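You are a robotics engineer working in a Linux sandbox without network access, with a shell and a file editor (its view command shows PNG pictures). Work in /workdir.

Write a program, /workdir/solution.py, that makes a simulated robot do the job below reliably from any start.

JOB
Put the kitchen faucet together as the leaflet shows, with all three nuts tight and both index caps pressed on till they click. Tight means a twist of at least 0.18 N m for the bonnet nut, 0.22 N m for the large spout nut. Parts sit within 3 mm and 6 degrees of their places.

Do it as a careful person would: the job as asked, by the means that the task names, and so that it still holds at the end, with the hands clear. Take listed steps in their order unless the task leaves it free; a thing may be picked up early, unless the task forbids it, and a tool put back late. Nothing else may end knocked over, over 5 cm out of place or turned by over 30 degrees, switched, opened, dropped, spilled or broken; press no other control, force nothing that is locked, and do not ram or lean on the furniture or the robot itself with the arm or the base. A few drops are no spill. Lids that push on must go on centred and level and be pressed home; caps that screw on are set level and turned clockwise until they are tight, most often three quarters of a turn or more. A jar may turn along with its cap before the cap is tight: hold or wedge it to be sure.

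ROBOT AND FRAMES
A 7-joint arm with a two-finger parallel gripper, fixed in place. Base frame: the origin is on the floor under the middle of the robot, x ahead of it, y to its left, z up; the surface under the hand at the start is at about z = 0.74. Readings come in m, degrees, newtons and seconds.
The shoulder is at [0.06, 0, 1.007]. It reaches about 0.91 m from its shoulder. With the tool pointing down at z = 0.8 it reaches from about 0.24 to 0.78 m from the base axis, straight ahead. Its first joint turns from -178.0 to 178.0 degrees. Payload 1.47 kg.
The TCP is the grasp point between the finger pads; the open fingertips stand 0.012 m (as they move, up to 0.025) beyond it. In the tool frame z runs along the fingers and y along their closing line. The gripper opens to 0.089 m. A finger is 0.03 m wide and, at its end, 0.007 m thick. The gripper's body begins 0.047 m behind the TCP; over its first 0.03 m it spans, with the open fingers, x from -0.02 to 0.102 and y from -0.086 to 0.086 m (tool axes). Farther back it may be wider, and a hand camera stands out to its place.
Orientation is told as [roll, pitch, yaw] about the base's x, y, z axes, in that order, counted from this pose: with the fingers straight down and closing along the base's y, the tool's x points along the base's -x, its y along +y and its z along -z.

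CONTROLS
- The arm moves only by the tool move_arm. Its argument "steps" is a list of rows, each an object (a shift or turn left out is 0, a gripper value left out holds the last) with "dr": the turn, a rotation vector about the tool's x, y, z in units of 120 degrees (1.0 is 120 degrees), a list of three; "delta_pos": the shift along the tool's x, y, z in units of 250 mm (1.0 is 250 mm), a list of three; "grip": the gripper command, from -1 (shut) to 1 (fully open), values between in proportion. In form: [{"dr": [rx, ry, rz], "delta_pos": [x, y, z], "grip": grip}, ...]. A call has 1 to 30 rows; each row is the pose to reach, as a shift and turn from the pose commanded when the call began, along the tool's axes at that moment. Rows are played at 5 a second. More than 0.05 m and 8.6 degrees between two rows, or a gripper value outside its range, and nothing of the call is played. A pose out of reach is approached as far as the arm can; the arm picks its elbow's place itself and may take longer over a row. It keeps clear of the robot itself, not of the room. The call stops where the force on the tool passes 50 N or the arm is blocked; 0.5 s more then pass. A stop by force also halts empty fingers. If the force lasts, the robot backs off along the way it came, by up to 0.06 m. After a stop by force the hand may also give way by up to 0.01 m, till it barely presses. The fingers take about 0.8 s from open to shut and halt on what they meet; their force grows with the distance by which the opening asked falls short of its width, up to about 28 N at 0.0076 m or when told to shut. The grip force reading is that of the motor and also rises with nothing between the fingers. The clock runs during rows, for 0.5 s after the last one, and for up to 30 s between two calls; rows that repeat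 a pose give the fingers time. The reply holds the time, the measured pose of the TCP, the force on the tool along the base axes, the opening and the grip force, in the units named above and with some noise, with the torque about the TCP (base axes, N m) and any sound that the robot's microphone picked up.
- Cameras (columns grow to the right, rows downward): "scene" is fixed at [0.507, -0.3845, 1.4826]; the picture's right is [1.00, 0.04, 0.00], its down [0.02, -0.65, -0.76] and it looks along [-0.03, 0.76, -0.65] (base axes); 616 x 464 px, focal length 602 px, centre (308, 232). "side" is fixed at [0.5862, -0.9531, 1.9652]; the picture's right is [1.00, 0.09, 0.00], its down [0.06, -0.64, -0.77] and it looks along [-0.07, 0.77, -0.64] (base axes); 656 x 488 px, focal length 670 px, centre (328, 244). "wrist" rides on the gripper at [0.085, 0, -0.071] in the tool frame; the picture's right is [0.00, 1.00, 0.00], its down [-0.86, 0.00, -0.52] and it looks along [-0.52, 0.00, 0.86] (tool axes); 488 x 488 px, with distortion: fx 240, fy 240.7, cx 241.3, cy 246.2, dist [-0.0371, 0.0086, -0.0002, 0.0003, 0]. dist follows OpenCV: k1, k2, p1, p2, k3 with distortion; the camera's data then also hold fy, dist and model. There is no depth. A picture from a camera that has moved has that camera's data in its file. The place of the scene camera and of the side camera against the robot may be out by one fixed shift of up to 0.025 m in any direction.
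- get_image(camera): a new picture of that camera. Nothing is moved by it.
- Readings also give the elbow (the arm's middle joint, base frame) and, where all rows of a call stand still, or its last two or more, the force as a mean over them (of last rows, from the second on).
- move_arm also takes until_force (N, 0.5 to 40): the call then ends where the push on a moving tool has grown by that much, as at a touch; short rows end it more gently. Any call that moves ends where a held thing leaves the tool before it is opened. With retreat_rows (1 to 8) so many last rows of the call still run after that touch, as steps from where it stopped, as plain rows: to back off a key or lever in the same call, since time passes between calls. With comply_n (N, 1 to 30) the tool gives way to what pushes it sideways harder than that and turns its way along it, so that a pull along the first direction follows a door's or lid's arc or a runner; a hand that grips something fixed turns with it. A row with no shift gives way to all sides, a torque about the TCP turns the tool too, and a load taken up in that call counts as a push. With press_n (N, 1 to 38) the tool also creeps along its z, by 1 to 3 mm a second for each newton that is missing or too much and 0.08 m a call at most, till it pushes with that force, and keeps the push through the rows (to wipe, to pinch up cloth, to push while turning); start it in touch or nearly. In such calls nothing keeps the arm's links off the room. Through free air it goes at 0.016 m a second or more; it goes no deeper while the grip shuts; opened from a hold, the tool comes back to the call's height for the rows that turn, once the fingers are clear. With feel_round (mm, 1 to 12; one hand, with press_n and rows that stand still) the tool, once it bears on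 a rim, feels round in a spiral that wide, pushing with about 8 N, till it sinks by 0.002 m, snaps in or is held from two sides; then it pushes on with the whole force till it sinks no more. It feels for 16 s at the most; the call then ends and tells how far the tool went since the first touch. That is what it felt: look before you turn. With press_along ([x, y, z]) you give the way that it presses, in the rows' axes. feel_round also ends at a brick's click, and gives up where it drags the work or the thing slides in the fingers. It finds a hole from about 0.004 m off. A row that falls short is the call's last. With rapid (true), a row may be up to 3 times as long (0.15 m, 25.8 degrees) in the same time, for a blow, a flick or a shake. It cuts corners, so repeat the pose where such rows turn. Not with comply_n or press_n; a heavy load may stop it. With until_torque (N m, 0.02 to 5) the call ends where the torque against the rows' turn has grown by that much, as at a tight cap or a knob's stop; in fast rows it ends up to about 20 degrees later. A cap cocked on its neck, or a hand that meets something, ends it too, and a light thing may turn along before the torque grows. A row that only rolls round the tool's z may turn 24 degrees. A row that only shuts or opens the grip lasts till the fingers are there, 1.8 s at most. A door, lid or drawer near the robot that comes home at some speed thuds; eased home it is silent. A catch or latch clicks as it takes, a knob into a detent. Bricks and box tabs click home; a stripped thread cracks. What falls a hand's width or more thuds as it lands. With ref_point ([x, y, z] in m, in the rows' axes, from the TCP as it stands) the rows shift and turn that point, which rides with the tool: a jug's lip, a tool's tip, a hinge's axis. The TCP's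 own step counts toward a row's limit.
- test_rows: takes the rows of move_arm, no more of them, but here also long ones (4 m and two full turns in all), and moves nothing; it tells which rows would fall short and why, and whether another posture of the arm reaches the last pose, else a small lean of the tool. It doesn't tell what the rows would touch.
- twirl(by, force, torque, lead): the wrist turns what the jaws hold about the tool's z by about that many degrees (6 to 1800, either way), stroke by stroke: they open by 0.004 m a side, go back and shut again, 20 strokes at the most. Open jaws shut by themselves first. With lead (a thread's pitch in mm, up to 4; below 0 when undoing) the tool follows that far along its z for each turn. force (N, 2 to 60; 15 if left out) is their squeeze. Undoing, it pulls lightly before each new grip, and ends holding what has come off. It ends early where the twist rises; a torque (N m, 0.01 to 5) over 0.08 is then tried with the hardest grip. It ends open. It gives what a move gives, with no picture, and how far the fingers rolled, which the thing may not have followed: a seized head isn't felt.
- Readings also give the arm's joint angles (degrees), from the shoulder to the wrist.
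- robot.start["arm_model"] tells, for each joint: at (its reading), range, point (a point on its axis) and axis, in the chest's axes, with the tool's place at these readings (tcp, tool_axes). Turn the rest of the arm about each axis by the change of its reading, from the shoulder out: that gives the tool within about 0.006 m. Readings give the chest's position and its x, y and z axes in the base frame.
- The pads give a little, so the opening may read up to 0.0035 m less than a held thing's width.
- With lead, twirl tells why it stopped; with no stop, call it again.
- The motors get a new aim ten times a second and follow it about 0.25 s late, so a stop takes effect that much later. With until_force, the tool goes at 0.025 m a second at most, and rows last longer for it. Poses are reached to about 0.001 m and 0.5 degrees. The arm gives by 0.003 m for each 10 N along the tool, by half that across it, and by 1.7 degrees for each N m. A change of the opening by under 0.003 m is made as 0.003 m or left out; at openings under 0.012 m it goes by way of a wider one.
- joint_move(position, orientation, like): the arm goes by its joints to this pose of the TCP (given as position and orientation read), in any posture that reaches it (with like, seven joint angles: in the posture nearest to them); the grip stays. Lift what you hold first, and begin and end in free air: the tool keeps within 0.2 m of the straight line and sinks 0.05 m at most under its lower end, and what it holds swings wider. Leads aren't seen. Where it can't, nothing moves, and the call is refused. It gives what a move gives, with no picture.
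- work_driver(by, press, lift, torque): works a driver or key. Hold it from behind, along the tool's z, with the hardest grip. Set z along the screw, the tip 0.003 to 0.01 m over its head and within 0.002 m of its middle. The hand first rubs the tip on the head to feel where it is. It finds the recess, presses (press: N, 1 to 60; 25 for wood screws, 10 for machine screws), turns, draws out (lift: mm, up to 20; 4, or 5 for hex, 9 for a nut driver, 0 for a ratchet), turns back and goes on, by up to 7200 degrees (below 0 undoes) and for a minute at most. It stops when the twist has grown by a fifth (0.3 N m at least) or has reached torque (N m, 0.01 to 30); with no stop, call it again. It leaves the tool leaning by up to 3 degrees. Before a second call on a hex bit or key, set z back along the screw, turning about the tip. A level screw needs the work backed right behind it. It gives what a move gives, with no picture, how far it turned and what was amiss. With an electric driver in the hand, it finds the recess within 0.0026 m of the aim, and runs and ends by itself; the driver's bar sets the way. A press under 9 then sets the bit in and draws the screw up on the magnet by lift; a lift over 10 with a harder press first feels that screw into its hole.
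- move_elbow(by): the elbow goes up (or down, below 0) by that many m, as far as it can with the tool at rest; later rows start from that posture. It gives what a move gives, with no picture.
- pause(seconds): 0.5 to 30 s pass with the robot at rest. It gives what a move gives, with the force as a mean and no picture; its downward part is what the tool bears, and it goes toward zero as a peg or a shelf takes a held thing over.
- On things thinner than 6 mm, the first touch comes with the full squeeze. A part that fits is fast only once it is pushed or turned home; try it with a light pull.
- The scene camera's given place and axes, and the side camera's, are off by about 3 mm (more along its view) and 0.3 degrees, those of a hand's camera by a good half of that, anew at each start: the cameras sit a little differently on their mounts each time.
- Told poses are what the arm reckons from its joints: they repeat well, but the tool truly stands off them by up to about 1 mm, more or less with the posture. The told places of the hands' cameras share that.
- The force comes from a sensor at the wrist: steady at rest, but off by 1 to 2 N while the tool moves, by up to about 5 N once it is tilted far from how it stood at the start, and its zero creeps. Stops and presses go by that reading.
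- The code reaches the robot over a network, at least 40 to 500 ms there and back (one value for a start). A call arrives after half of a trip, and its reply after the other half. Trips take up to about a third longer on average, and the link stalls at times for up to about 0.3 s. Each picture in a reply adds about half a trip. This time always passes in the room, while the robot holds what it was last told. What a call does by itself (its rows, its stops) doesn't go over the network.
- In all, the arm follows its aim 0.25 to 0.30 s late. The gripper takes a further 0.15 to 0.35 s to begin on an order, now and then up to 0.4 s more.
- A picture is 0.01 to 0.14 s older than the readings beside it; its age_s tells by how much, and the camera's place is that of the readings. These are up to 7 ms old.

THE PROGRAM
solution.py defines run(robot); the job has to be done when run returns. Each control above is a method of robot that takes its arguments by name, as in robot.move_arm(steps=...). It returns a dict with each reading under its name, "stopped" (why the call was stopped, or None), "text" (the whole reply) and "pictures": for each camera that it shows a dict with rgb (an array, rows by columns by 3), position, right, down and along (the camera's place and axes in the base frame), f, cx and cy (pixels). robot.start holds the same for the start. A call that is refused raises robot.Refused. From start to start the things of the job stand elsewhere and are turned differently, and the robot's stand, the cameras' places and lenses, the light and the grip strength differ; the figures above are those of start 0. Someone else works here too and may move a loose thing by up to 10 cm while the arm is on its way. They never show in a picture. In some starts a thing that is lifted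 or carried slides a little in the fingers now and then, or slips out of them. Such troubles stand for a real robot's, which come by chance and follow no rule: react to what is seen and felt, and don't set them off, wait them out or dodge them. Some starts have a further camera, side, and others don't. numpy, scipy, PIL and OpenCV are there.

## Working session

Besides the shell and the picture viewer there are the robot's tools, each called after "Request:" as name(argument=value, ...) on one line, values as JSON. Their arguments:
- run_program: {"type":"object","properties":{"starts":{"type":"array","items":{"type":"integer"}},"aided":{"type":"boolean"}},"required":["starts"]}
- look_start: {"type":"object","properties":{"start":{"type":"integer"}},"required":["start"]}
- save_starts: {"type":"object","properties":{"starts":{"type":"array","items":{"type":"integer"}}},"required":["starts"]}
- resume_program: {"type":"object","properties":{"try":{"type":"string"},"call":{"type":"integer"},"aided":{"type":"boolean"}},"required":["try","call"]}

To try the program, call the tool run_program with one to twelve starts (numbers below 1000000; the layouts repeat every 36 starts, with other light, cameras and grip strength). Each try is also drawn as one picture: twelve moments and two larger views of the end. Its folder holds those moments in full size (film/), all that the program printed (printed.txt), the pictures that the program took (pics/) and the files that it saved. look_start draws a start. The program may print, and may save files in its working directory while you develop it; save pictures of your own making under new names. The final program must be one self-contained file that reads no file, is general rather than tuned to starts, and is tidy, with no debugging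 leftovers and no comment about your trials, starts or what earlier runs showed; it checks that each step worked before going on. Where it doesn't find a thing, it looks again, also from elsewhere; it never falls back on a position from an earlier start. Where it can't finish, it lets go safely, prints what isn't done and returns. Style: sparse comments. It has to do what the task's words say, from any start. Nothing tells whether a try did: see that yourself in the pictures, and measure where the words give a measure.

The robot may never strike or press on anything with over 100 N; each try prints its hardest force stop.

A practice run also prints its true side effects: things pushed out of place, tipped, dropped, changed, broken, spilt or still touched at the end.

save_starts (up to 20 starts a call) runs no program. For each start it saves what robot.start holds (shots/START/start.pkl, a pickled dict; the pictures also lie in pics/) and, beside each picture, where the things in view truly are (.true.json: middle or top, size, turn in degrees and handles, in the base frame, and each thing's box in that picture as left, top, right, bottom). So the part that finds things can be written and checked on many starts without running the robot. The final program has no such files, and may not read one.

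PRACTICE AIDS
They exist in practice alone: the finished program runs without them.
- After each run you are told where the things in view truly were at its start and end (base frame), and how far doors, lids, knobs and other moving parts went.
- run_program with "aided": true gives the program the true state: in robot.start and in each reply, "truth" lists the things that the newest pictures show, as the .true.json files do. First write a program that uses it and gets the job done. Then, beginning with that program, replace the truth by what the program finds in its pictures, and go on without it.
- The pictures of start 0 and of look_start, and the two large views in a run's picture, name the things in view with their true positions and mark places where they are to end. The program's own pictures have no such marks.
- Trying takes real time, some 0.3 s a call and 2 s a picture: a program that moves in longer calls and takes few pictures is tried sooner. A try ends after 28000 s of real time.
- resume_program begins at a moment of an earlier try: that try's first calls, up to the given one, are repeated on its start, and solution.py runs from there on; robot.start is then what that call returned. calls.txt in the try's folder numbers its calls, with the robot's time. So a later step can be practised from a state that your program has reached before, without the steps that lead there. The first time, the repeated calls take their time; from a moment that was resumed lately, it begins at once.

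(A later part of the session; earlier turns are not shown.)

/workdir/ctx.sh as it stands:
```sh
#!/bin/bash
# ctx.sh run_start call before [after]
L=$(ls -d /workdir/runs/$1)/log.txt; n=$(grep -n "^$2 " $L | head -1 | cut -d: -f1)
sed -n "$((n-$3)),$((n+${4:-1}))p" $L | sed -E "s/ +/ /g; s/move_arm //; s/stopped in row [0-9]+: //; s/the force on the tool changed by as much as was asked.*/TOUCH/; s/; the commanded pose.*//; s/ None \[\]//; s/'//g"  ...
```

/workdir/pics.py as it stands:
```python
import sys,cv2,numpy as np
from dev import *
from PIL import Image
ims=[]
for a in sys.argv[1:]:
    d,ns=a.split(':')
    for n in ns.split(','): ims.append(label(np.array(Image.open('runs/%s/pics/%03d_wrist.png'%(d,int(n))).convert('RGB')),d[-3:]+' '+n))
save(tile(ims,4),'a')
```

View /workdir/tmp/a.png

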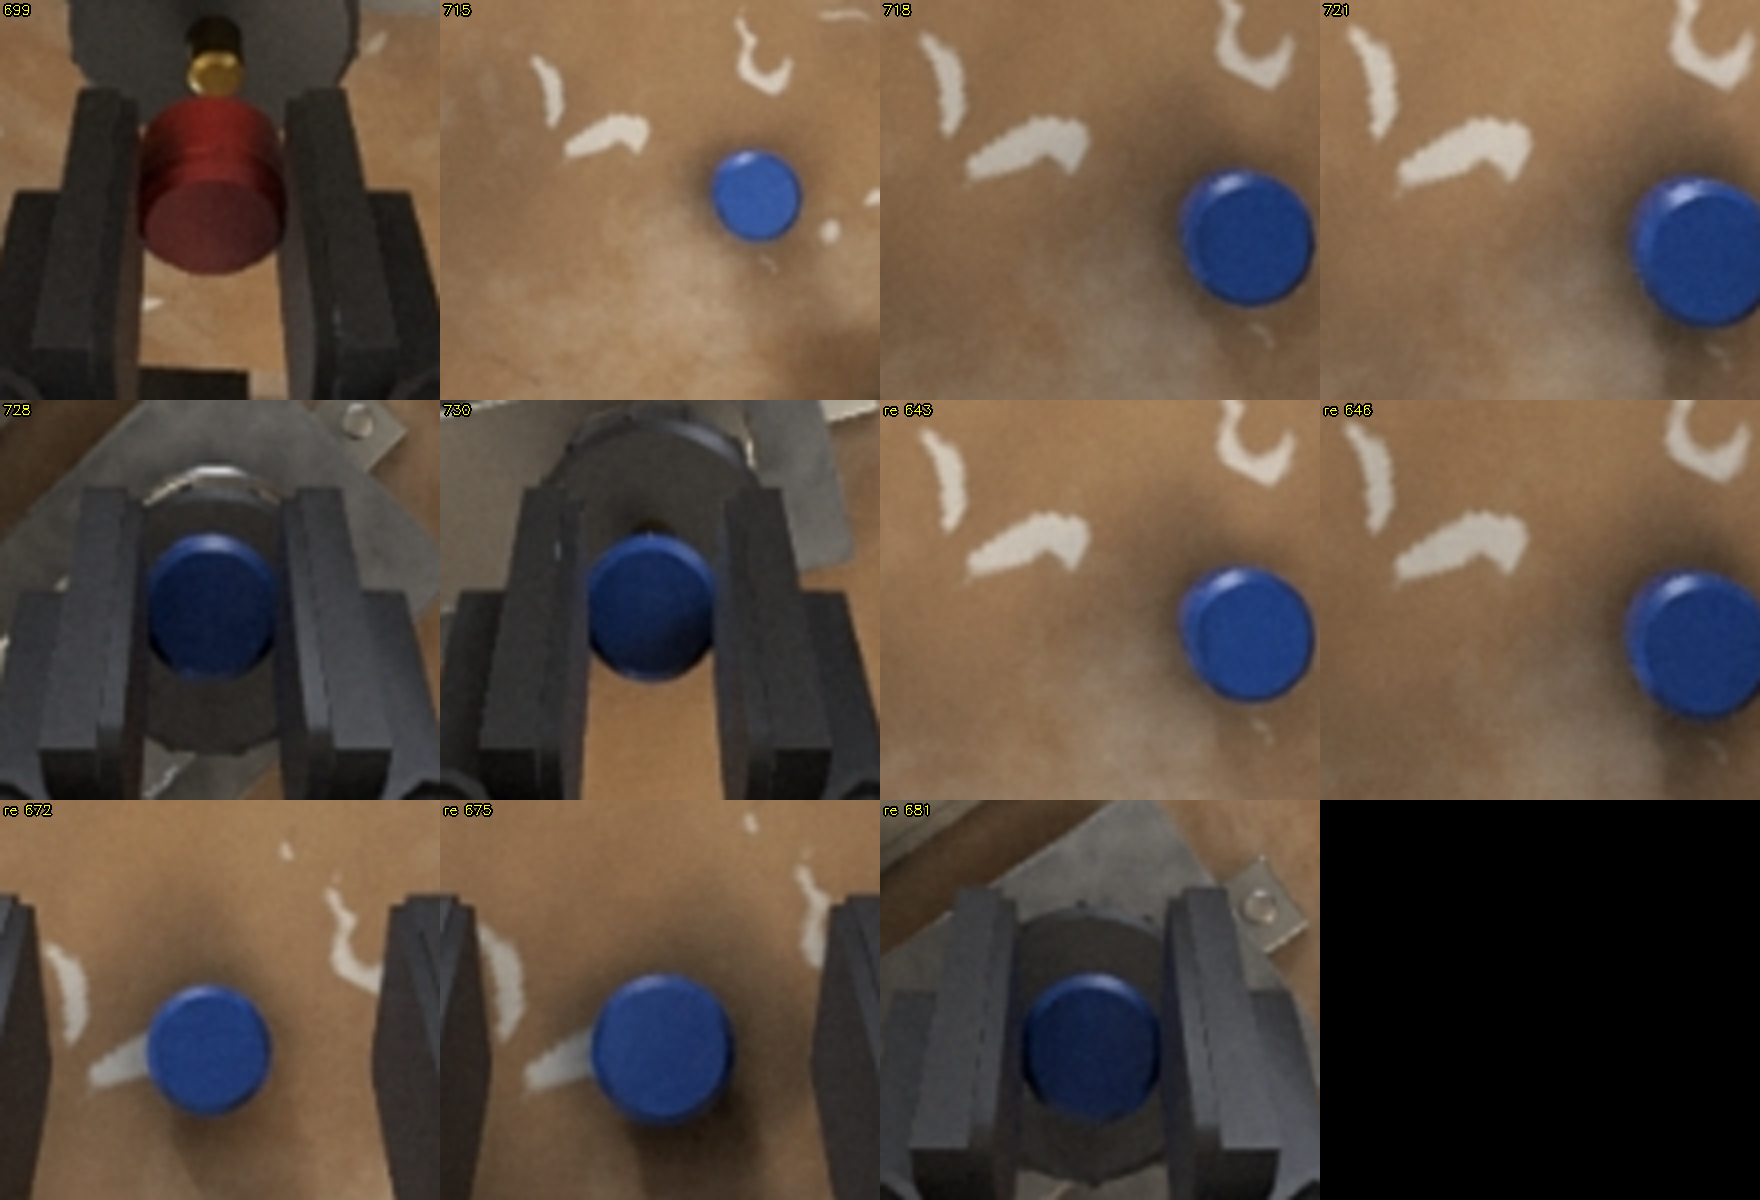

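```bash
cd /workdir && python pics.py 036_start256:182,185,190,213,215,220,267,303; sed -n 1,62p src/b_shapes.py; grep -n "def dropjob" -A22 trace_dev.py; ./ctx.sh 037_start256 114 8 1
```

```text
# ---------------------------------------------------------------- shapes
# outline(eye) gives the edges seen from a point, as points and steps along them.

def line(a, b, spacing):
    a, b = np.array(a, float), np.array(b, float)
    n = int(np.linalg.norm(b - a) / spacing) + 1
    return np.c_[a + np.outer((np.arange(n) + 0.5) / n, b - a), np.tile((b - a) / n, (n, 1))]


def circle(radius, z):
    n = int(np.clip(radius * 2200, 14, 42))
    points = ring(radius, z, n)
    return np.c_[points, np.cross(UP, points) * 2 * np.pi / n]


class Turned:
    """A part built of layers (top, radius) about its z axis, with its middle at the origin."""

    def __init__(self, name, colour, layers, band, holes=(0, 0), hexagon=False, side_lean=90):
        self.name, self.colour, self.holes, self.hexagon, self.side_lean = name, colour, holes, hexagon, side_lean
        self.hue = colour if colour in ('red', 'blue') else 'metal'
        self.height = layers[-1][0]
        self.levels = np.array([0] + [top for top, _ in layers]) - self.height / 2
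        self.radii = np.array([radius for _, radius in layers])
        self.radius = self.radii.max() * (1.155 if hexagon else 1)
        self.band, self.band_level = band, self.levels[band:band + 2].mean() * (self.hue != 'metal')
        rims = [circle(r, z) for r, z in zip(holes, self.levels[[0, -1]]) if r]
        for k, radius in enumerate(self.radii):
            for z, beyond in ((self.levels[k], k - 1), (self.levels[k + 1], k + 1)):
                if hexagon and k == 0:
                    corners = ring(self.radius, z, 12)[1::2]
                    rims += [line(a, b, 0.004) for a, b in zip(corners, np.roll(corners, 1, 0))]
                elif not 0 <= beyond < len(layers) or self.radii[beyond] < radius - 0.0005:
                    rims.append(circle(radius, z))
        self.rims = np.concatenate(rims)

    def contains(self, points):
        layer = np.searchsorted(self.levels, points[..., 2])
        out = np.hypot(points[..., 0], points[..., 1])
        if self.hexagon:
            out = np.where(layer == 1, (points @ ring(1, 0, 6).T).max(-1), out)
        return out < np.r_[0, self.radii - 0.0002, 0][layer]

    def shown(self, points, eye):
        steps = np.array([1, 2, 4, 7, 11, 16, 22, 29, 37, 46])[:, None] * 0.001
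        return ~self.contains(points[:, None] + unit(eye - points)[:, None] * steps).any(1)

    def outline(self, eye):
        edges, away = [self.rims], np.hypot(*eye[:2])
        for k, radius in enumerate(self.radii):
            if self.hexagon and k == 0:
                feet = ring(self.radius, 0, 12)[1::2]
            elif away > radius:
                feet = spin(UP, heading(eye) + np.degrees(np.arccos(radius / away)) * np.array([1, -1]))[:, :, 0] * radius
            else:
                continue
            edges += [line(foot + UP * self.levels[k], foot + UP * self.levels[k + 1], 0.004) for foot in feet]
        edges = np.concatenate(edges)
        return edges[self.shown(edges[:, :3], eye)]

142:def dropjob(job):
143-    """the whole job, with most parts let go once somewhere on the way"""
144-    spy=job.robot; rng=np.random.default_rng(int(abs(spy.start['pictures']['scene']['position'][0])*1e6)); job.study_table(); job.persist(job.clear_ways,4); B=job.bench; lost=set()
145-    for shape,port in STEPS[:-1]:
146-        if (port,'base') in lost and shape in(KNOB,HOT_CAP,COLD_CAP): continue
147-        L=[p for p in B.parts if p.shape is shape and p.loose]
148-        n=min([np.linalg.norm((p.frame.p-B.port(port))[:2]) for p in L]+[.4])/.02
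149-        spy.drop=int(rng.uniform(2,9+n)) if rng.uniform()<(.5 if shape.hexagon else .8) else None; t0=spy.n; print('--',shape.name,port,spy.drop,end=': ')
150-        act=lambda:job.assemble(shape,port)
151-        ok=job.persist(act,5); spy.drop=None; print('ok' if ok else 'FAILED',spy.n-t0)
152-        if not ok:
153-            job.persist(job.free_hand,1); B.parts=[p for p in B.parts if p.frame or p is B.spout]
154-            if shape in(HOT_CARTRIDGE,COLD_CARTRIDGE,KNOB) : lost.add((port,'base'))
155-    job.leave()
156-
157-def regrasp(job):
158-    """drop each part in the early carry and only bring it upright into the hand again"""
159-    spy=job.robot; rng=np.random.default_rng(int(abs(spy.start['pictures']['scene']['position'][0])*1e6)); job.study_table(); job.persist(job.clear_ways,4); B=job.bench
160-    def insert(port):
161-        part=job.held; f=FITS[part.shape]
162-        if left[0]:
163-            left[0]-=1; seat=job.plan.port_pose(part,job.in_hand,port)[0]; goal=moved(seat,UP*(f.entry-f.seat+.015))
164-            n=len(between(job.arm.pose,goal,.02,7)); spy.drop=int(rng.uniform(0,max(n-2,1))); job.travel(goal); spy.drop=None
107 14 {} t199.2 [0.3769 0.4055 0.8824] [ -0.2 -0.2 -127.1] F [ 0.3 0.1 -0.4] T [-0.01 0.05 0.01] w 0.0328
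108 2 {} t200.2 [0.4006 0.3997 0.8801] [ 0. -0.2 -130.4] F [ 0.9 0.7 -0.1] T [-0.09 0.09 0.01] w 0.0328
109 get_image {camera: wrist}
 > sink #109 t200
110 2 {until_force: 6} t201.6 [0.3999 0.4 0.869 ] [ 0.2 0. -130.3] F [0.1 0.3 0.3] T [-0.04 0.04 0.01] w 0.0328
111 8 {until_force: 1.5} t203.6 [0.4005 0.3997 0.8648] [ -0.2 -0.4 -130.8] F [ 0. -0.3 0.2] T [-0.03 0.06 0.02] w 0.0328 TOUCH
112 10 {press_n: 3, feel_round: 3} t207.4 [0.4018 0.3984 0.8516] [ -0.1 -0.1 -130.9] F [-0.1 0.2 1.7] T [-0.01 0.05 0.03] w 0.0 the held thing left the tool
113 pause 0 {seconds: 0.5} t208.4 [0.4022 0.3985 0.8516] [ -0.1 -0.1 -131. ] F [-0.2 -0.2 0.5] T [ 0. -0.02 0.02] w 0.0
114 pause 0 {seconds: 0.5} t209.5 [0.4022 0.3986 0.8516] [ -0.1 -0.1 -131. ] F [ 0.4 0.3 -0.1] T [-0.05 0.06 0.03] w 0.0
 ! sink the bushing slipped out of the fingers
```

```bash
cd /workdir; ls; wc -l src/*.py; cat solution.py | head -20; diff core.py tmp/solution_v1.py && echo same
```

```text
__pycache__
build.sh
core.py
crop.py
ctx.sh
d1.py
dev.py
e2e.py
ed.py
ev.sh
g_job_old.py
ins.py
lib0.py
m1.py
m2.py
mkins.py
pics
pics.py
pr.sh
replay.py
runs
shots
show.py
slide.py
solution.py
src
start0
t1.py
t10.py
t11.py
t12.py
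t13.py
t14.py
t15.py
t16.py
t17.py
t18.py
t19.py
t2.py
t20.py
t21.py
t22.py
t23.py
t24.py
t25.py
t26.py
t27.py
t28.py
t29.py
t3.py
t30.py
t31.py
t32.py
t33.py
t34.py
t35.py
t36.py
t37.py
t38.py
t39.py
t4.py
t40.py
t41.py
t42.py
t43.py
t44.py
t45.py
t46.py
t47.py
t48.py
t49.py
t5.py
t50.py
t51.py
t52.py
t53.py
t54.py
t55.py
t56.py
t57.py
t58.py
t59.py
t6.py
t60.py
t61.py
t62.py
t63.py
t64.py
t65.py
t66.py
t67.py
t68.py
t69.py
t7.py
t70.py
t71.py
t72.py
t73.py
t74.py
t75.py
t76.py
t77.py
t78.py
t79.py
t8.py
t80.py
t81.py
t82.py
t9.py
tmp
tools.py
tq.py
trace_dev.py
vis0.py
wrapper_dev.py
   86 src/a_base.py
  182 src/b_shapes.py
  238 src/c_vision.py
  167 src/d_space.py
   90 src/e_arm.py
  245 src/f_bench.py
  324 src/g_plan.py
  616 src/h_job.py
 1948 total
import sys; sys.path.insert(0,'/workdir')
import trace_dev
def run(robot):
    trace_dev.go(robot)
same
```

```bash
cd /workdir; cat src/h_job.py
```

```text
# ---------------------------------------------------------------- the job

SIGHT = unit(np.array([-0.3, 0, 0.95]))
NUT_TRAVEL, TIGHT, SURELY_TIGHT = 0.005, 0.28, 0.4


class Job:
    def __init__(self, robot):
        self.robot, self.arm = robot, Arm(robot)
        self.rng = np.random.default_rng(0)
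        self.mount, self.bench = Frame(np.zeros(3)), None
        self.held, self.in_hand, self.least_width, self.rest_tilt = None, None, 0.0, 0.0
        self.todo, self.misses = list(STEPS), 0

    @property
    def plan(self):
        return Planner(self.bench)

    # ------------------------------------------------------------ moving

    def space(self, floor, width=None):
        """Room for the hand and its load; while a tall thing's place is unknown, only the air above everything."""
        width = self.arm.width if width is None else width
        if self.bench is None or self.bench.spout.frame is None:
            return Space([], width, floor=SHOULDER[2] + 0.012)
        return self.plan.space(width, [self.held], load_of(self.held.shape, self.in_hand) if self.held else None, floor)

    def withdraw(self, height=CRUISE):
        """Draws the hand up till it and its load are that high over the table."""
        space, pose = self.space(-1), self.arm.pose
        rise = self.bench.level + height - space.lowest(pose)
        if rise > 0.005:
            ends = [moved(pose, UP * rise), way_out(space, pose, rise)[1]]
            self.arm.glide(tool_at(ends[int(space.least(pose, ends[0]) < space.clearance(pose)[0] - 0.002)]), 0.03)

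    def travel(self, goal):
        if self.bench:
            self.withdraw()
        self.arm.raise_elbow()
        self.check_hold()
        path = self.space(CRUISE - 0.012).route(self.arm.pose, goal, self.rng)
        try:
            self.arm.follow(path, 0.5 if self.held else 1)
        finally:
            self.check_hold()

    def stand_tall(self):
        """Rises over everything and takes a posture with the elbow up and the camera outward."""
        self.arm.glide(self.arm.tool.shifted(UP * max(1.13 - self.arm.tool.p[2], 0)), 0.04)
        radial = heading(self.arm.tool.p - SHOULDER)
        self.arm.unwind(pose_of(SHOULDER + spin(UP, radial) @ [0.4, 0, 0.13], radial, 0))

    def open_to(self, width):
        """Sets the fingers if there is room for that here."""
        if abs(self.arm.width - width) > 0.003 and self.space(-1, width).clearance(self.arm.pose, 0)[0] > 0.005:
            self.arm.grip(width)

    # ------------------------------------------------------------ looking

    def view(self):
        view = View(self.arm.picture(), self.arm.tool, self.arm.width)
        view.correct(self.mount)
        return view

    def look(self, target, distance, swing=0, tilt=10):
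        """Takes a picture of the target from the free pose nearest to the one asked."""
        radial, poses, costs = heading(target - SHOULDER), [], []
        for s, t, farther in itertools.product(range(-120, 121, 15), range(0, 51, 10), (1, 1.15, 1.3, 1.6, 2)):
            poses.append(pose_of(target - hand_axes(radial + s, t) @ (SIGHT * distance * farther + EYE), radial + s, t))
            costs.append(abs(s - swing) / 60 + abs(t - tilt) / 30 + 3 * farther)
        return self.view_from(np.array(poses), costs)

    def peer(self, target, side, part):
        """Takes a close, slanting picture of the target with the camera toward that azimuth, as far as there is room."""
        wanted, poses, rays = spin(UP, side) @ [0.62, 0, 0.78], [], []
        for azimuth, tilt, off, distance in itertools.product(range(0, 360, 15), range(0, 61, 10), (10, 24, 38), (0.17, 0.2, 0.24, 0.3, 0.38)):
            axes = hand_axes(azimuth, tilt)
            rays.append(axes @ spin([0, 1, 0], -off) @ UP * -distance)
            poses.append(pose_of(target + rays[-1] - axes @ EYE, azimuth, tilt))
        poses, rays = np.array(poses), np.array(rays)
        sights = target + np.linspace(0.08, 1, 24)[:, None, None] * rays
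        hidden = np.min([solid.distance(sights).min(0) for solid in self.bench.solids([part])], axis=0) < 0.008
        costs = 3 * np.linalg.norm(unit(rays) - wanted, axis=1) + 12 * np.linalg.norm(rays, axis=1) + 0.3 * strain(poses) + 3 * hidden
        return [self.bench.unhidden(view, target, part) for view in self.view_from(poses, costs)]

    def view_from(self, poses, costs):
        costs = np.where(self.space(CRUISE).clearance(poses, 3) > 0.02, costs, np.inf)
        if not np.isfinite(costs.min()):
            return []
        self.travel(poses[costs.argmin()])
        return [self.view()]

    def deck_guesses(self, level):
        """Where the base may be: first by the fixed cameras, then by looking round with the hand."""
        pictures = self.robot.start['pictures']
        views = [View(pictures[name]) for name in ('scene', 'side') if name in pictures]
        guesses = sorted((guess for view in views for guess in brass_triples(view, level)[:2]), key=lambda guess: -guess[0])
        yield from (frame for _, frame in guesses)
        for radial in (30, -10, 70, -50, 110):
            for view in self.look(np.r_[(spin(UP, radial) @ [0.6, 0, 0])[:2], level], 0.4):
                yield from (frame for _, frame in brass_triples(view, level)[:2])

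    def find_deck(self):
        for guess, swing in zip(self.deck_guesses(0.74 + DECK.height), itertools.cycle((0, 40, -40))):
            if not 0.3 < np.linalg.norm(guess.p - SHOULDER) < 0.95:
                continue
            if guess.R[:, 1] @ (guess.p - SHOULDER) < 0:
                guess = guess @ Frame([0, 0, 0], spin(UP, 180))
            views = self.look(guess.p, 0.36, swing)
            turns = [[guess @ Frame([x, 0, z], spin(UP, yaw)) for yaw in range(-5, 6) for z in (-0.012, 0, 0.012)] for x in (0, -0.1, 0.1)]
            fits = [refine(BASE, search(BASE, frames, views, 0.054, 0.002), views, freedoms(0.01, 0.01, 0.01, yaw=3)) for frames in turns]
            deck = max(fits, key=lambda frame: agreement(BASE, frame, views)[0])
            if agreement(BASE, deck, views)[0] > 0.47:
                return deck, views
        raise Failed('the faucet base was not found')

    def overview(self, deck, shift=0.0):
        stations = [(-0.28, -0.12, 0, 10), (-0.3, 0.06, 0, 20), (-0.16, 0.02, -70, 20), (0, -0.13, 0, 10),
                    (0.28, -0.12, 0, 10), (0.3, 0.07, 0, 25), (0.16, 0.02, 70, 20)]
        return [view for x, y, swing, tilt in stations
                for view in self.look(deck.out([x + shift, y + shift, -DECK.height]), 0.4, swing, tilt)]

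    def study_table(self):
        self.stand_tall()
        deck, views = self.find_deck()
        for shift in (0.0, 0.05, -0.05):
            views += self.overview(deck, shift)
            deck, self.mount = calibrate(deck, views, self.mount)
            bench = Bench(deck, views)
            if bench.find_fixtures(views) and bench.find_spout(views):
                break
        else:
            raise Failed('the leaflet, the blocks or the spout were not found')
        self.bench = bench
        views += [view for x, swing, tilt in ((0.05, 90, 0), (0.05, 0, 0), (-0.05, 0, 0), (-0.05, -90, 0), (0, -60, 40))
                  for view in self.look(deck.out([x, 0, 0]), 0.19, swing, tilt)]
        bench.fixtures[DECK], self.mount = calibrate(deck, views, self.mount)
        bench.fixtures[DECK], self.mount = calibrate(bench.deck.shifted(UP * self.feel_height()), views, self.mount, 0.00003)
        bench.find_fixtures(views)
        bench.find_spout(views)
        self.list_parts(views)

    def feel_height(self):
        """How much higher the ports stand by touch than by sight."""
        pose = self.touch(min(('hot', 'cold'), key=lambda port: np.linalg.norm(self.bench.port(port) - SHOULDER)), 0, 0.019)
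        self.arm.press(4, 8)
        higher = self.arm.tool.p[2] - pose[2]
        self.arm.glide(tool_at(moved(pose, UP * 0.035)))
        if abs(higher) > 0.007:
            raise Failed('the port is not where it was seen')
        return higher

    def inspect(self, guess, shapes):
        """Looks closely from several sides at what rests near a guess; None if it is none of the shapes."""
        def best_of(views):
            return max((self.bench.close_reading(shape, point, views) for shape in shapes), key=lambda part: part.score)

        self.open_to(OPEN)
        point, radial = guess.spot, heading(guess.spot - SHOULDER)
        self.bench.inspected.append(point)
        views = self.peer(point, radial - 55, guess) + self.peer(point, radial + 55, guess)
        best = best_of(views)
        if best.lying and best.score > 0.2:
            best = best_of(views + [view for end in (0, 180) for view in self.peer(point, heading(best.frame.axis) + end, guess)])
        best.sure = True
        return best if best.score > 0.28 else None

    def make_sure(self, part):
        if not part.sure:
            seen = self.inspect(part, [part.shape])
            if seen is None:
                raise Failed(f'the {part.shape.name} is not where it was')
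            part.frame, part.sure = seen.frame, True

    def list_parts(self, views):
        bench = self.bench
        for guess in bench.find_parts(views)[:8]:
            alike = [shape for shape in dict.fromkeys(bench.missing()) if shape.hue == guess.shape.hue]
            if alike and bench.has_room(guess):
                part = self.inspect(guess, alike) or guess.score > 0.45 and guess
                if part and part.shape in alike and bench.has_room(part):
                    part.sure = True
                    bench.parts.append(part)

    def survey(self, shift=0.0):
        """Looks over the whole table again."""
        self.withdraw(0.16)
        self.open_to(OPEN)
        views = self.overview(self.bench.deck, shift)
        self.bench.find_fixtures(views)
        if self.bench.spout.frame is None:
            self.bench.find_spout(views)
        self.list_parts(views)

    def spot_again(self, part):
        """Refits a part to a new picture; raises if it has been moved, or another part has come near it."""
        bench = self.bench
        view = self.view()
        views = [bench.unhidden(view, part.frame.p, part)]
        if not bench.shows(part, views):
            return
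        turns = range(-15, 16, 15) if part.shape.hexagon else [0]
        best = bench.reading(part.shape, [part.frame.turned(spin(UP, yaw), part.frame.p) for yaw in turns], views, 0.0072)
        if best.score < 0.18:
            raise Failed(f'the {part.shape.name} is not where it was')
        part.frame = best.frame
        loose, views = [other for other in bench.parts if other.loose and other.frame], [bench.unhidden(view)]
        for colour, spot in bench.spots(views, 0.45):
            known = any(np.linalg.norm((spot - other.frame.p)[:2]) < other.shape.radius + 0.022 for other in loose)
            shapes = dict.fromkeys(other.shape for other in loose if other.shape.hue == colour)
            if shapes and not known and np.linalg.norm(spot - part.spot) < 0.08:
                if bench.best_reading(shapes, spot, views, [UPRIGHT]).score > 0.6:
                    raise Failed('a part has been moved')

    def still_there(self, part):
        """Checks from close by that the part lies where the hand is going, and refines its place."""
        views = [self.bench.unhidden(self.view(), part.frame.p, part)]
        if self.bench.shows(part, views):
            best = self.bench.reading(part.shape, [part.frame], views, 0)
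            faint = agreement(part.shape, best.frame, views)[0] < (0.22 if self.misses < 5 else 0.12)
            if faint or np.linalg.norm(best.frame.p - part.frame.p) > 0.006:
                raise Failed(f'the {part.shape.name} is not under the fingers')
            part.frame = best.frame

    # ------------------------------------------------------------ handling

    def pick(self, part, port):
        """Takes a loose part and returns the grasp."""
        arm = self.arm
        self.make_sure(part)
        for attempt in range(4):
            grasp = self.plan.grasp(part, port)
            if grasp is None:
                raise Failed(f'the {part.shape.name} cannot be gripped where it lies')
            near = np.linalg.norm(grasp.above[:3] - arm.tool.p) < 0.012 and np.abs(grasp.above - arm.pose)[3:].max() < 12
            if attempt and near:
                break
            self.open_to(grasp.opening)
            self.travel(grasp.above)
            if attempt < 3:
                self.spot_again(part)
        if abs(arm.width - grasp.opening) > 0.002:
            arm.grip(grasp.opening)
        arm.glide(tool_at(grasp.above))
        top = part.frame.p[2] + part.shape.drop(part.frame.R * [[1], [-1], [-1]])
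        clear = (top + 0.012 - self.space(-1).lowest(grasp.pose)) / (grasp.above - grasp.pose)[2]
        arm.glide(tool_at(grasp.pose + (grasp.above - grasp.pose) * min(clear, 0.9)), until_force=6)
        if not arm.stopped:
            self.still_there(part)
            arm.glide(tool_at(grasp.pose), until_force=5)
        if arm.stopped and np.linalg.norm(arm.tool.p - grasp.pose[:3]) > 0.003:
            self.bench.blocked.append(grasp.pose)
            raise Failed(f'the fingers met something on the way to the {part.shape.name}')
        if not arm.stopped:
            arm.glide(tool_at(grasp.pose))
        self.still_there(part)
        self.take(part, grasp.aim.least, grasp.aim.most)
        self.rest_tilt = grasp.final_tilt
        arm.glide(tool_at(grasp.above))
        self.check_hold()
        return grasp

    def take(self, part, least, most):
        arm, opening = self.arm, self.arm.width
        arm.grip(0)
        if not least - 0.0035 < arm.width < most + 0.003:
            arm.grip(opening)
            raise Failed(f'the {part.shape.name} was not gripped properly')
        self.held, self.in_hand, self.least_width = part, gripped(arm.tool, part.frame), least - 0.0045

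    def lose(self, part, how):
        """Notes that a part may now lie anywhere, any way up."""
        self.held, part.frame, part.port = None, None, None
        self.bench.fallen.add(part.shape)
        self.bench.inspected.clear()
        raise Failed(f'the {part.shape.name} {how}')

    def check_hold(self):
        arm, part = self.arm, self.held
        if part and (arm.width < self.least_width or 'left the tool' in (arm.stopped or '')):
            arm.rest()
            arm.rest()
            if arm.width < 0.003:
                self.lose(part, 'slipped out of the fingers')
            if arm.width < self.least_width:
                self.least_width = 0.003
                raise Failed(f'the {part.shape.name} has shifted in the fingers')

    def load_has_slid(self):
        """Looks whether the load has slid between the pads, and if so notes how it is held now."""
        shape, views, tool = self.held.shape, [self.view()], self.arm.tool
        frame, pads = tool @ self.in_hand, tool.out([0, 0, tip_reach(self.arm.width) - 0.012])
< truncated lines 295-303 >
...eld.frame, self.held.sure, self.held = self.arm.tool @ self.in_hand, False, None
        self.arm.grip(self.arm.width + slack)

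    def set_down(self):
        """Rests the held part on a clear bit of the table, as it was meant to if the hand can do that."""
        arm, part = self.arm, self.held
        places = (self.plan.resting_place(part, self.in_hand, tilt, arm.width) for tilt in (self.rest_tilt, arm.pose[4], 0, 30))
        place = next(filter(None, places), None)
        if place is None:
            raise Failed(f'there is no room to set the {part.shape.name} down')
        self.travel(moved(place[0], UP * CRUISE))
        arm.glide(tool_at(moved(place[0], UP * 0.02)), until_force=6)
        arm.glide(tool_at(moved(place[0], UP * -0.004)), until_force=2.5)
        self.release(0.024)
        self.withdraw()

    def hover(self, find_seat, height):
        """Brings the load over its place; returns the tool's frame for when it is seated."""
        for _ in range(3):
            seat = find_seat()
            self.travel(moved(seat, UP * height))
            if not self.load_has_slid():
                return tool_at(seat)
        raise Failed(f'the {self.held.shape.name} keeps sliding in the fingers')

    def insert(self, port):
        """Seats the held part on its port and lets go."""
        part, fit = self.held, FITS[self.held.shape]

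        def find_seat():
            place = self.plan.port_pose(part, self.in_hand, port)
            if place is None:
                raise Failed(f'the {part.shape.name} cannot be brought to its port')
            return place[0]

        travel = fit.entry - fit.seat
        self.sink(self.hover(find_seat, travel + 0.015), travel, fit.push, part.shape is BUSHING)
        if part.shape.hexagon:
            self.arm.press(fit.push, 8, comply_n=1.5)
        self.release(0.016)
        part.port, part.frame = port, self.plan.seated(part.shape, port, self.arm.pose[3] + 90).frame
        self.withdraw(DECK.height + max(fit.entry, fit.seat + part.shape.height) + 0.014)

    def sink(self, seat, travel, push, light):
        """Lowers the tool to a frame, feeling for the hole if the load bears on a rim; lightly, if it would tip."""
        arm = self.arm

        def short():
            self.check_hold()
            if np.linalg.norm((arm.tool.p - seat.p)[:2]) > 0.008:
                raise Failed(f'the {self.held.shape.name} slid off its place')
            return arm.tool.p[2] - seat.p[2]

        for spiral, force in ((3, 3), (5, 3), (5, push)) if light else ((3, push), (5, push)):
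            arm.glide(seat.shifted(UP * (travel + 0.004)), until_force=6)
            if light:
                arm.glide(seat.shifted(UP * (travel - 0.003)), 0.001, until_force=1.5)
            if not arm.stopped:
                arm.glide(seat.shifted(-UP * 0.002), until_force=2.5)
            before, caught = np.inf, False
            while 0.002 < short() < before - 0.0015:
                before = short()
                arm.press(force, feel_round=spiral)
                caught = bool(arm.stopped)
                if short() > 0.002 and (caught or short() < travel - 0.002):
                    arm.press(push, 20, comply_n=1.5)
            # A load that has slid down in the fingers bottoms out early.
            if short() < (0.6 * travel if light else min(0.012, 0.6 * travel) if caught else 0.003):
                return
            arm.glide(arm.tool.shifted(UP * (travel + 0.012 - short())), 0.005, comply_n=1.5)
        raise Failed(f'the {self.held.shape.name} did not go into its place')

    def touch(self, port, height, opening):
        """Lowers the fingertips onto what stands that high over a port; returns the pose at which they should meet it."""
        pose = self.plan.over_port(port, height, opening, range(0, 360, 15), lambda tilt: (-0.0145 * (tilt > 0), 0))
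        self.arm.grip(opening)
        self.travel(moved(pose, UP * 0.03))
        self.arm.glide(tool_at(moved(pose, UP * 0.008)), until_force=6)
        self.arm.glide(tool_at(moved(pose, UP * -0.004)), until_force=3)
        return pose

    def press_home(self, part):
        """Presses on the part's top with the fingertips and checks its height, and a cap's click."""
        arm, fit = self.arm, FITS[part.shape]
        self.withdraw(DECK.height + fit.entry + part.shape.height + 0.005 if fit is CAP_FIT else CRUISE)
        pose = self.touch(part.port, fit.seat + part.shape.height, fit.probe)
        for force in (16, 26, 38, 46):
            if force < 40:
                arm.press(force, 14, comply_n=2)
            else:
                arm.glide(arm.tool.shifted(UP * -0.0025), 0.0005)
            proud = arm.tool.p[2] - pose[2]
            caught = fit is not CAP_FIT or any('snap' in sound or 'click' in sound for sound in arm.sounds)
            if proud < -0.007 or proud < 0.0015 and force >= fit.push and caught:
                break
        arm.ease()
        arm.glide(tool_at(moved(pose, UP * 0.035)))
        if proud < -0.007:
            self.lose(part, 'is not on its port')
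        if proud > 0.003 or not caught:
            raise Failed(f'the {part.shape.name} is not home')

    def twist(self, centre, rest):
        """The steady torque that the hand bears about an upright axis, counted from a reading at rest."""
        readings = []
        for _ in range(4):
            self.arm.rest()
            readings.append((self.arm.torque + np.cross(self.arm.tool.p - centre, self.arm.force - rest[0]))[2] - rest[1])
        return np.mean(readings)

    def pull_tight(self, centre, rest):
        """Turns on by small steps while the twist builds up; returns whether the nut is tight."""
        arm, width, twists = self.arm, self.arm.width, []
        for _ in range(14):
            arm.play([arm.tool.turned(spin(UP, -2), centre)] * 2)
            twists.append(self.twist(centre, rest))
            steady = np.mean(twists[-2:])
            if len(twists) >= 4 and (steady > SURELY_TIGHT or steady < 0.08 or arm.width > width + 0.001):
                break
        arm.play([arm.tool.turned(spin(UP, 0.5), centre)])
        return np.convolve(twists, [0.5, 0.5]).max() > TIGHT

    def tighten(self, part):
        """Screws a nut down in strokes of one flat, until it bears the twist."""
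        arm, fit, centre = self.arm, FITS[part.shape], self.bench.port(part.port)
        opening = fit.width + 0.02
        pose = self.plan.over_port(part.port, fit.seat - NUT_TRAVEL + fit.hold + 0.002, opening, part.frame.yaw + np.arange(30, 390, 60),
                                   lambda tilt: pad_spot((tilt, fit.hold - 0.002)), 90)
        start = tool_at(pose).shifted(-tool_at(pose).axis * (tip_reach(fit.width) - tip_reach(opening)))
        arm.grip(opening)
        self.travel(moved(pose, UP * 0.06))
        arm.glide(start, until_force=6)
        if arm.stopped:
            raise Failed(f'the fingers met the {part.shape.name}')
        arm.glide(start)
        arm.rest()
        rest, begin = (arm.force, arm.torque[2]), 0.0
        for _ in range(36):
            arm.grip(0)
            if not fit.width - 0.004 < arm.width < 2 * part.shape.radius + 0.002:
                arm.grip(opening)
                self.lose(part, 'is not on its port')
            on_flats = arm.width < fit.width + 0.0025
            if on_flats:
                arm.turn(centre, 60 - begin, until_torque=0.15)
            tight = on_flats and bool(arm.stopped) and self.pull_tight(centre, rest)
            reached = np.degrees(Rotation.from_matrix(start.R @ arm.tool.R.T).as_rotvec()[2])
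            part.turned += reached - begin
            part.frame = part.frame.turned(spin(UP, begin - reached), centre)
            arm.grip(opening)
            if tight:
                break
            begin = (reached + 20 * (not on_flats) + 4) % 60 - 4
            arm.turn(centre, begin - reached)
            arm.glide(start.turned(spin(UP, -begin), centre))
        else:
            raise Failed(f'the {part.shape.name} does not get tight')
        part.frame = part.frame.shifted(-UP * NUT_TRAVEL)
        self.withdraw(DECK.height + 0.066)
        if part.turned < 360:
            raise Failed(f'the {part.shape.name} jammed')

    # ------------------------------------------------------------ the spout

    def see_spout(self, spout):
        self.open_to(0.05)
        target = spout.frame.out([0, -0.03, 0.08])
        views = self.look(target, 0.26, -50, 45) + self.look(target, 0.26, 50, 45)
        fits = [refine(SPOUT, spout.frame @ Frame([0, 0, 0], spin(UP, yaw)), views, freedoms(0.0005, 0.0005, 0.002, 1, 1, 5), (6, 4, 3, 2))
                for yaw in (0, -5, 5, -10, 10, -20, 20)]
        spout.frame = max(fits, key=lambda frame: agreement(SPOUT, frame, views)[0])
        if agreement(SPOUT, spout.frame, views)[0] < 0.36:
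            self.lose(spout, 'is not where it was')

    def take_spout(self, spout, seated):
        arm, grip = self.arm, spout.frame @ self.plan.spout_hold(spout, seated)
        self.travel(pose_near(grip.shifted(-0.075 * grip.axis)))
        arm.grip(0.05)
        arm.glide(grip, until_force=6)
        if arm.stopped:
            raise Failed('the fingers met the spout')
        arm.glide(grip)
        self.take(spout, 0.02, 0.02)

    def leave_spout(self, seat, port):
        """Pushes the held spout down into a hole and lets go; it then sags toward its nozzle."""
        arm, spout = self.arm, self.held
        if spout.port:
            arm.glide(seat @ self.in_hand.inverse(), comply_n=2)
        else:
            self.sink(self.hover(lambda: pose_near(seat @ self.in_hand.inverse()), SPOUT.foot + 0.03), SPOUT.foot, 12, True)
        arm.press(16, 12, comply_n=1.5)
        self.release(0.03)
        spout.port, spout.frame = port, seat @ Frame([0, 0, 0], spin([1, 0, 0], 2.5))
        arm.glide(arm.tool.shifted(-0.075 * arm.tool.axis))

    def fit_spout(self):
        """Moves the spout from its stand to the middle port and turns it till it points to the front."""
        spout, seated = self.bench.spout, Frame(self.bench.port('middle') + UP * SPOUT_SEAT, self.bench.deck.R)
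        if spout.frame is None:
            raise Failed('the spout was not found')
        for allowed in (1.5, 1.5, 1.5, 2.5, 4):
            self.see_spout(spout)
            if np.linalg.norm((spout.frame.p - seated.p) / [3, 3, 5]) < 0.001 and abs(wrap(spout.frame.yaw - seated.yaw)) < allowed:
                return
            self.take_spout(spout, seated)
            if not spout.port:
                self.arm.glide(self.arm.tool.shifted(spout.frame.axis * (SPOUT.foot + 0.012)), 0.005, comply_n=1)
                self.check_hold()
                self.load_has_slid()
            self.leave_spout(seated, 'middle')
        raise Failed('the spout does not sit straight')

    # ------------------------------------------------------------ the steps

    def clear_ways(self):
        """Moves out any part that the growing faucet would shut in."""
        for shift in (0.04, -0.04):
            if self.bench.missing():
                self.survey(shift)
        for part in [part for part in self.bench.parts if part.loose]:
            if self.plan.gets_shut_in(part):
                self.pick(part, None)
                self.set_down()

    def fetch(self, shape, port):
        """Brings a part onto its port, turning it upright on the way if need be."""
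        bench = self.bench
        loose = [part for part in bench.parts if part.shape is shape and part.loose]
        if not loose:
            if shape in bench.fallen and self.misses % 3 == 2:
                # It may have dropped right onto its port; the next step feels for it there.
                bench.parts.append(self.plan.seated(shape, port))
                return bench.parts[-1]
            raise Failed(f'the {shape.name} was not found')
        part = min(loose, key=lambda part: np.linalg.norm(part.frame.p - bench.port(port)))
        for _ in range(7):
            self.make_sure(part)
            crowder = self.plan.crowder(part, port)
            if crowder:
                self.pick(crowder, None)
                part.sure = False
            elif self.pick(part, port).aim.port:
                self.arm.sounds.clear()
                self.insert(port)
                return part
            self.set_down()
        raise Failed(f'the {shape.name} could not be turned upright')

    def assemble(self, shape, port):
        if shape is SPOUT:
            return self.fit_spout()
        part = next((part for part in self.bench.parts if (part.shape, part.port) == (shape, port)), None) or self.fetch(shape, port)
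        if shape.hexagon:
            self.tighten(part)
        else:
            self.press_home(part)

    def free_hand(self):
        """Puts the spout back in its stand, and anything else on the table."""
        self.arm.rest()
        if self.held and self.held.shape is SPOUT:
            self.leave_spout(Frame(self.bench.fixtures[SPOUT_STAND].p, spin(UP, self.held.frame.yaw)), None)
        elif self.held:
            self.set_down()

    def recover(self):
        """Frees the hand and looks at everything anew."""
        arm = self.arm
        if self.bench:
            self.free_hand()
            blind = self.bench.spout.frame is None
            if blind and arm.tool.p[2] < SHOULDER[2]:
                arm.grip(0.05)
                arm.glide(arm.tool.shifted(-0.075 * arm.tool.axis), until_force=8)
            self.withdraw(0.16)
            if blind or self.misses > 1 or arm.joints[5] < 0:
                self.stand_tall()
            self.survey(0.04 * (self.misses % 3 - 1))

    def persist(self, action, tries):
        """Does the action, recovering between tries; returns whether it worked."""
        for self.misses in range(tries):
            try:
                if self.misses:
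                    self.recover()
                action()
                return True
            except Exception as trouble:
                print(f'Trouble: {trouble}.')
        return False

    def leave(self):
        """Ends with the hand empty and clear; a load that can't be put away is lowered till it rests."""
        for step in (self.free_hand, self.lower_load, lambda: self.bench and self.withdraw(0.16), self.stand_tall):
            self.persist(step, 1)

    def lower_load(self):
        if self.held:
            self.arm.glide(self.arm.tool.shifted(UP * (self.bench.level - self.arm.tool.p[2])), until_force=3)
            self.release(0.024)

    def run(self):
        if self.persist(self.study_table, 3):
            self.persist(self.clear_ways, 4)
            while self.todo and self.persist(lambda: self.assemble(*self.todo[0]), 9):
                self.todo.pop(0)
        self.leave()
        if self.todo:
            print('Not done: ' + ', '.join(f'{shape.name} ({port})' for shape, port in self.todo))


def run(robot):
    Job(robot).run()
```

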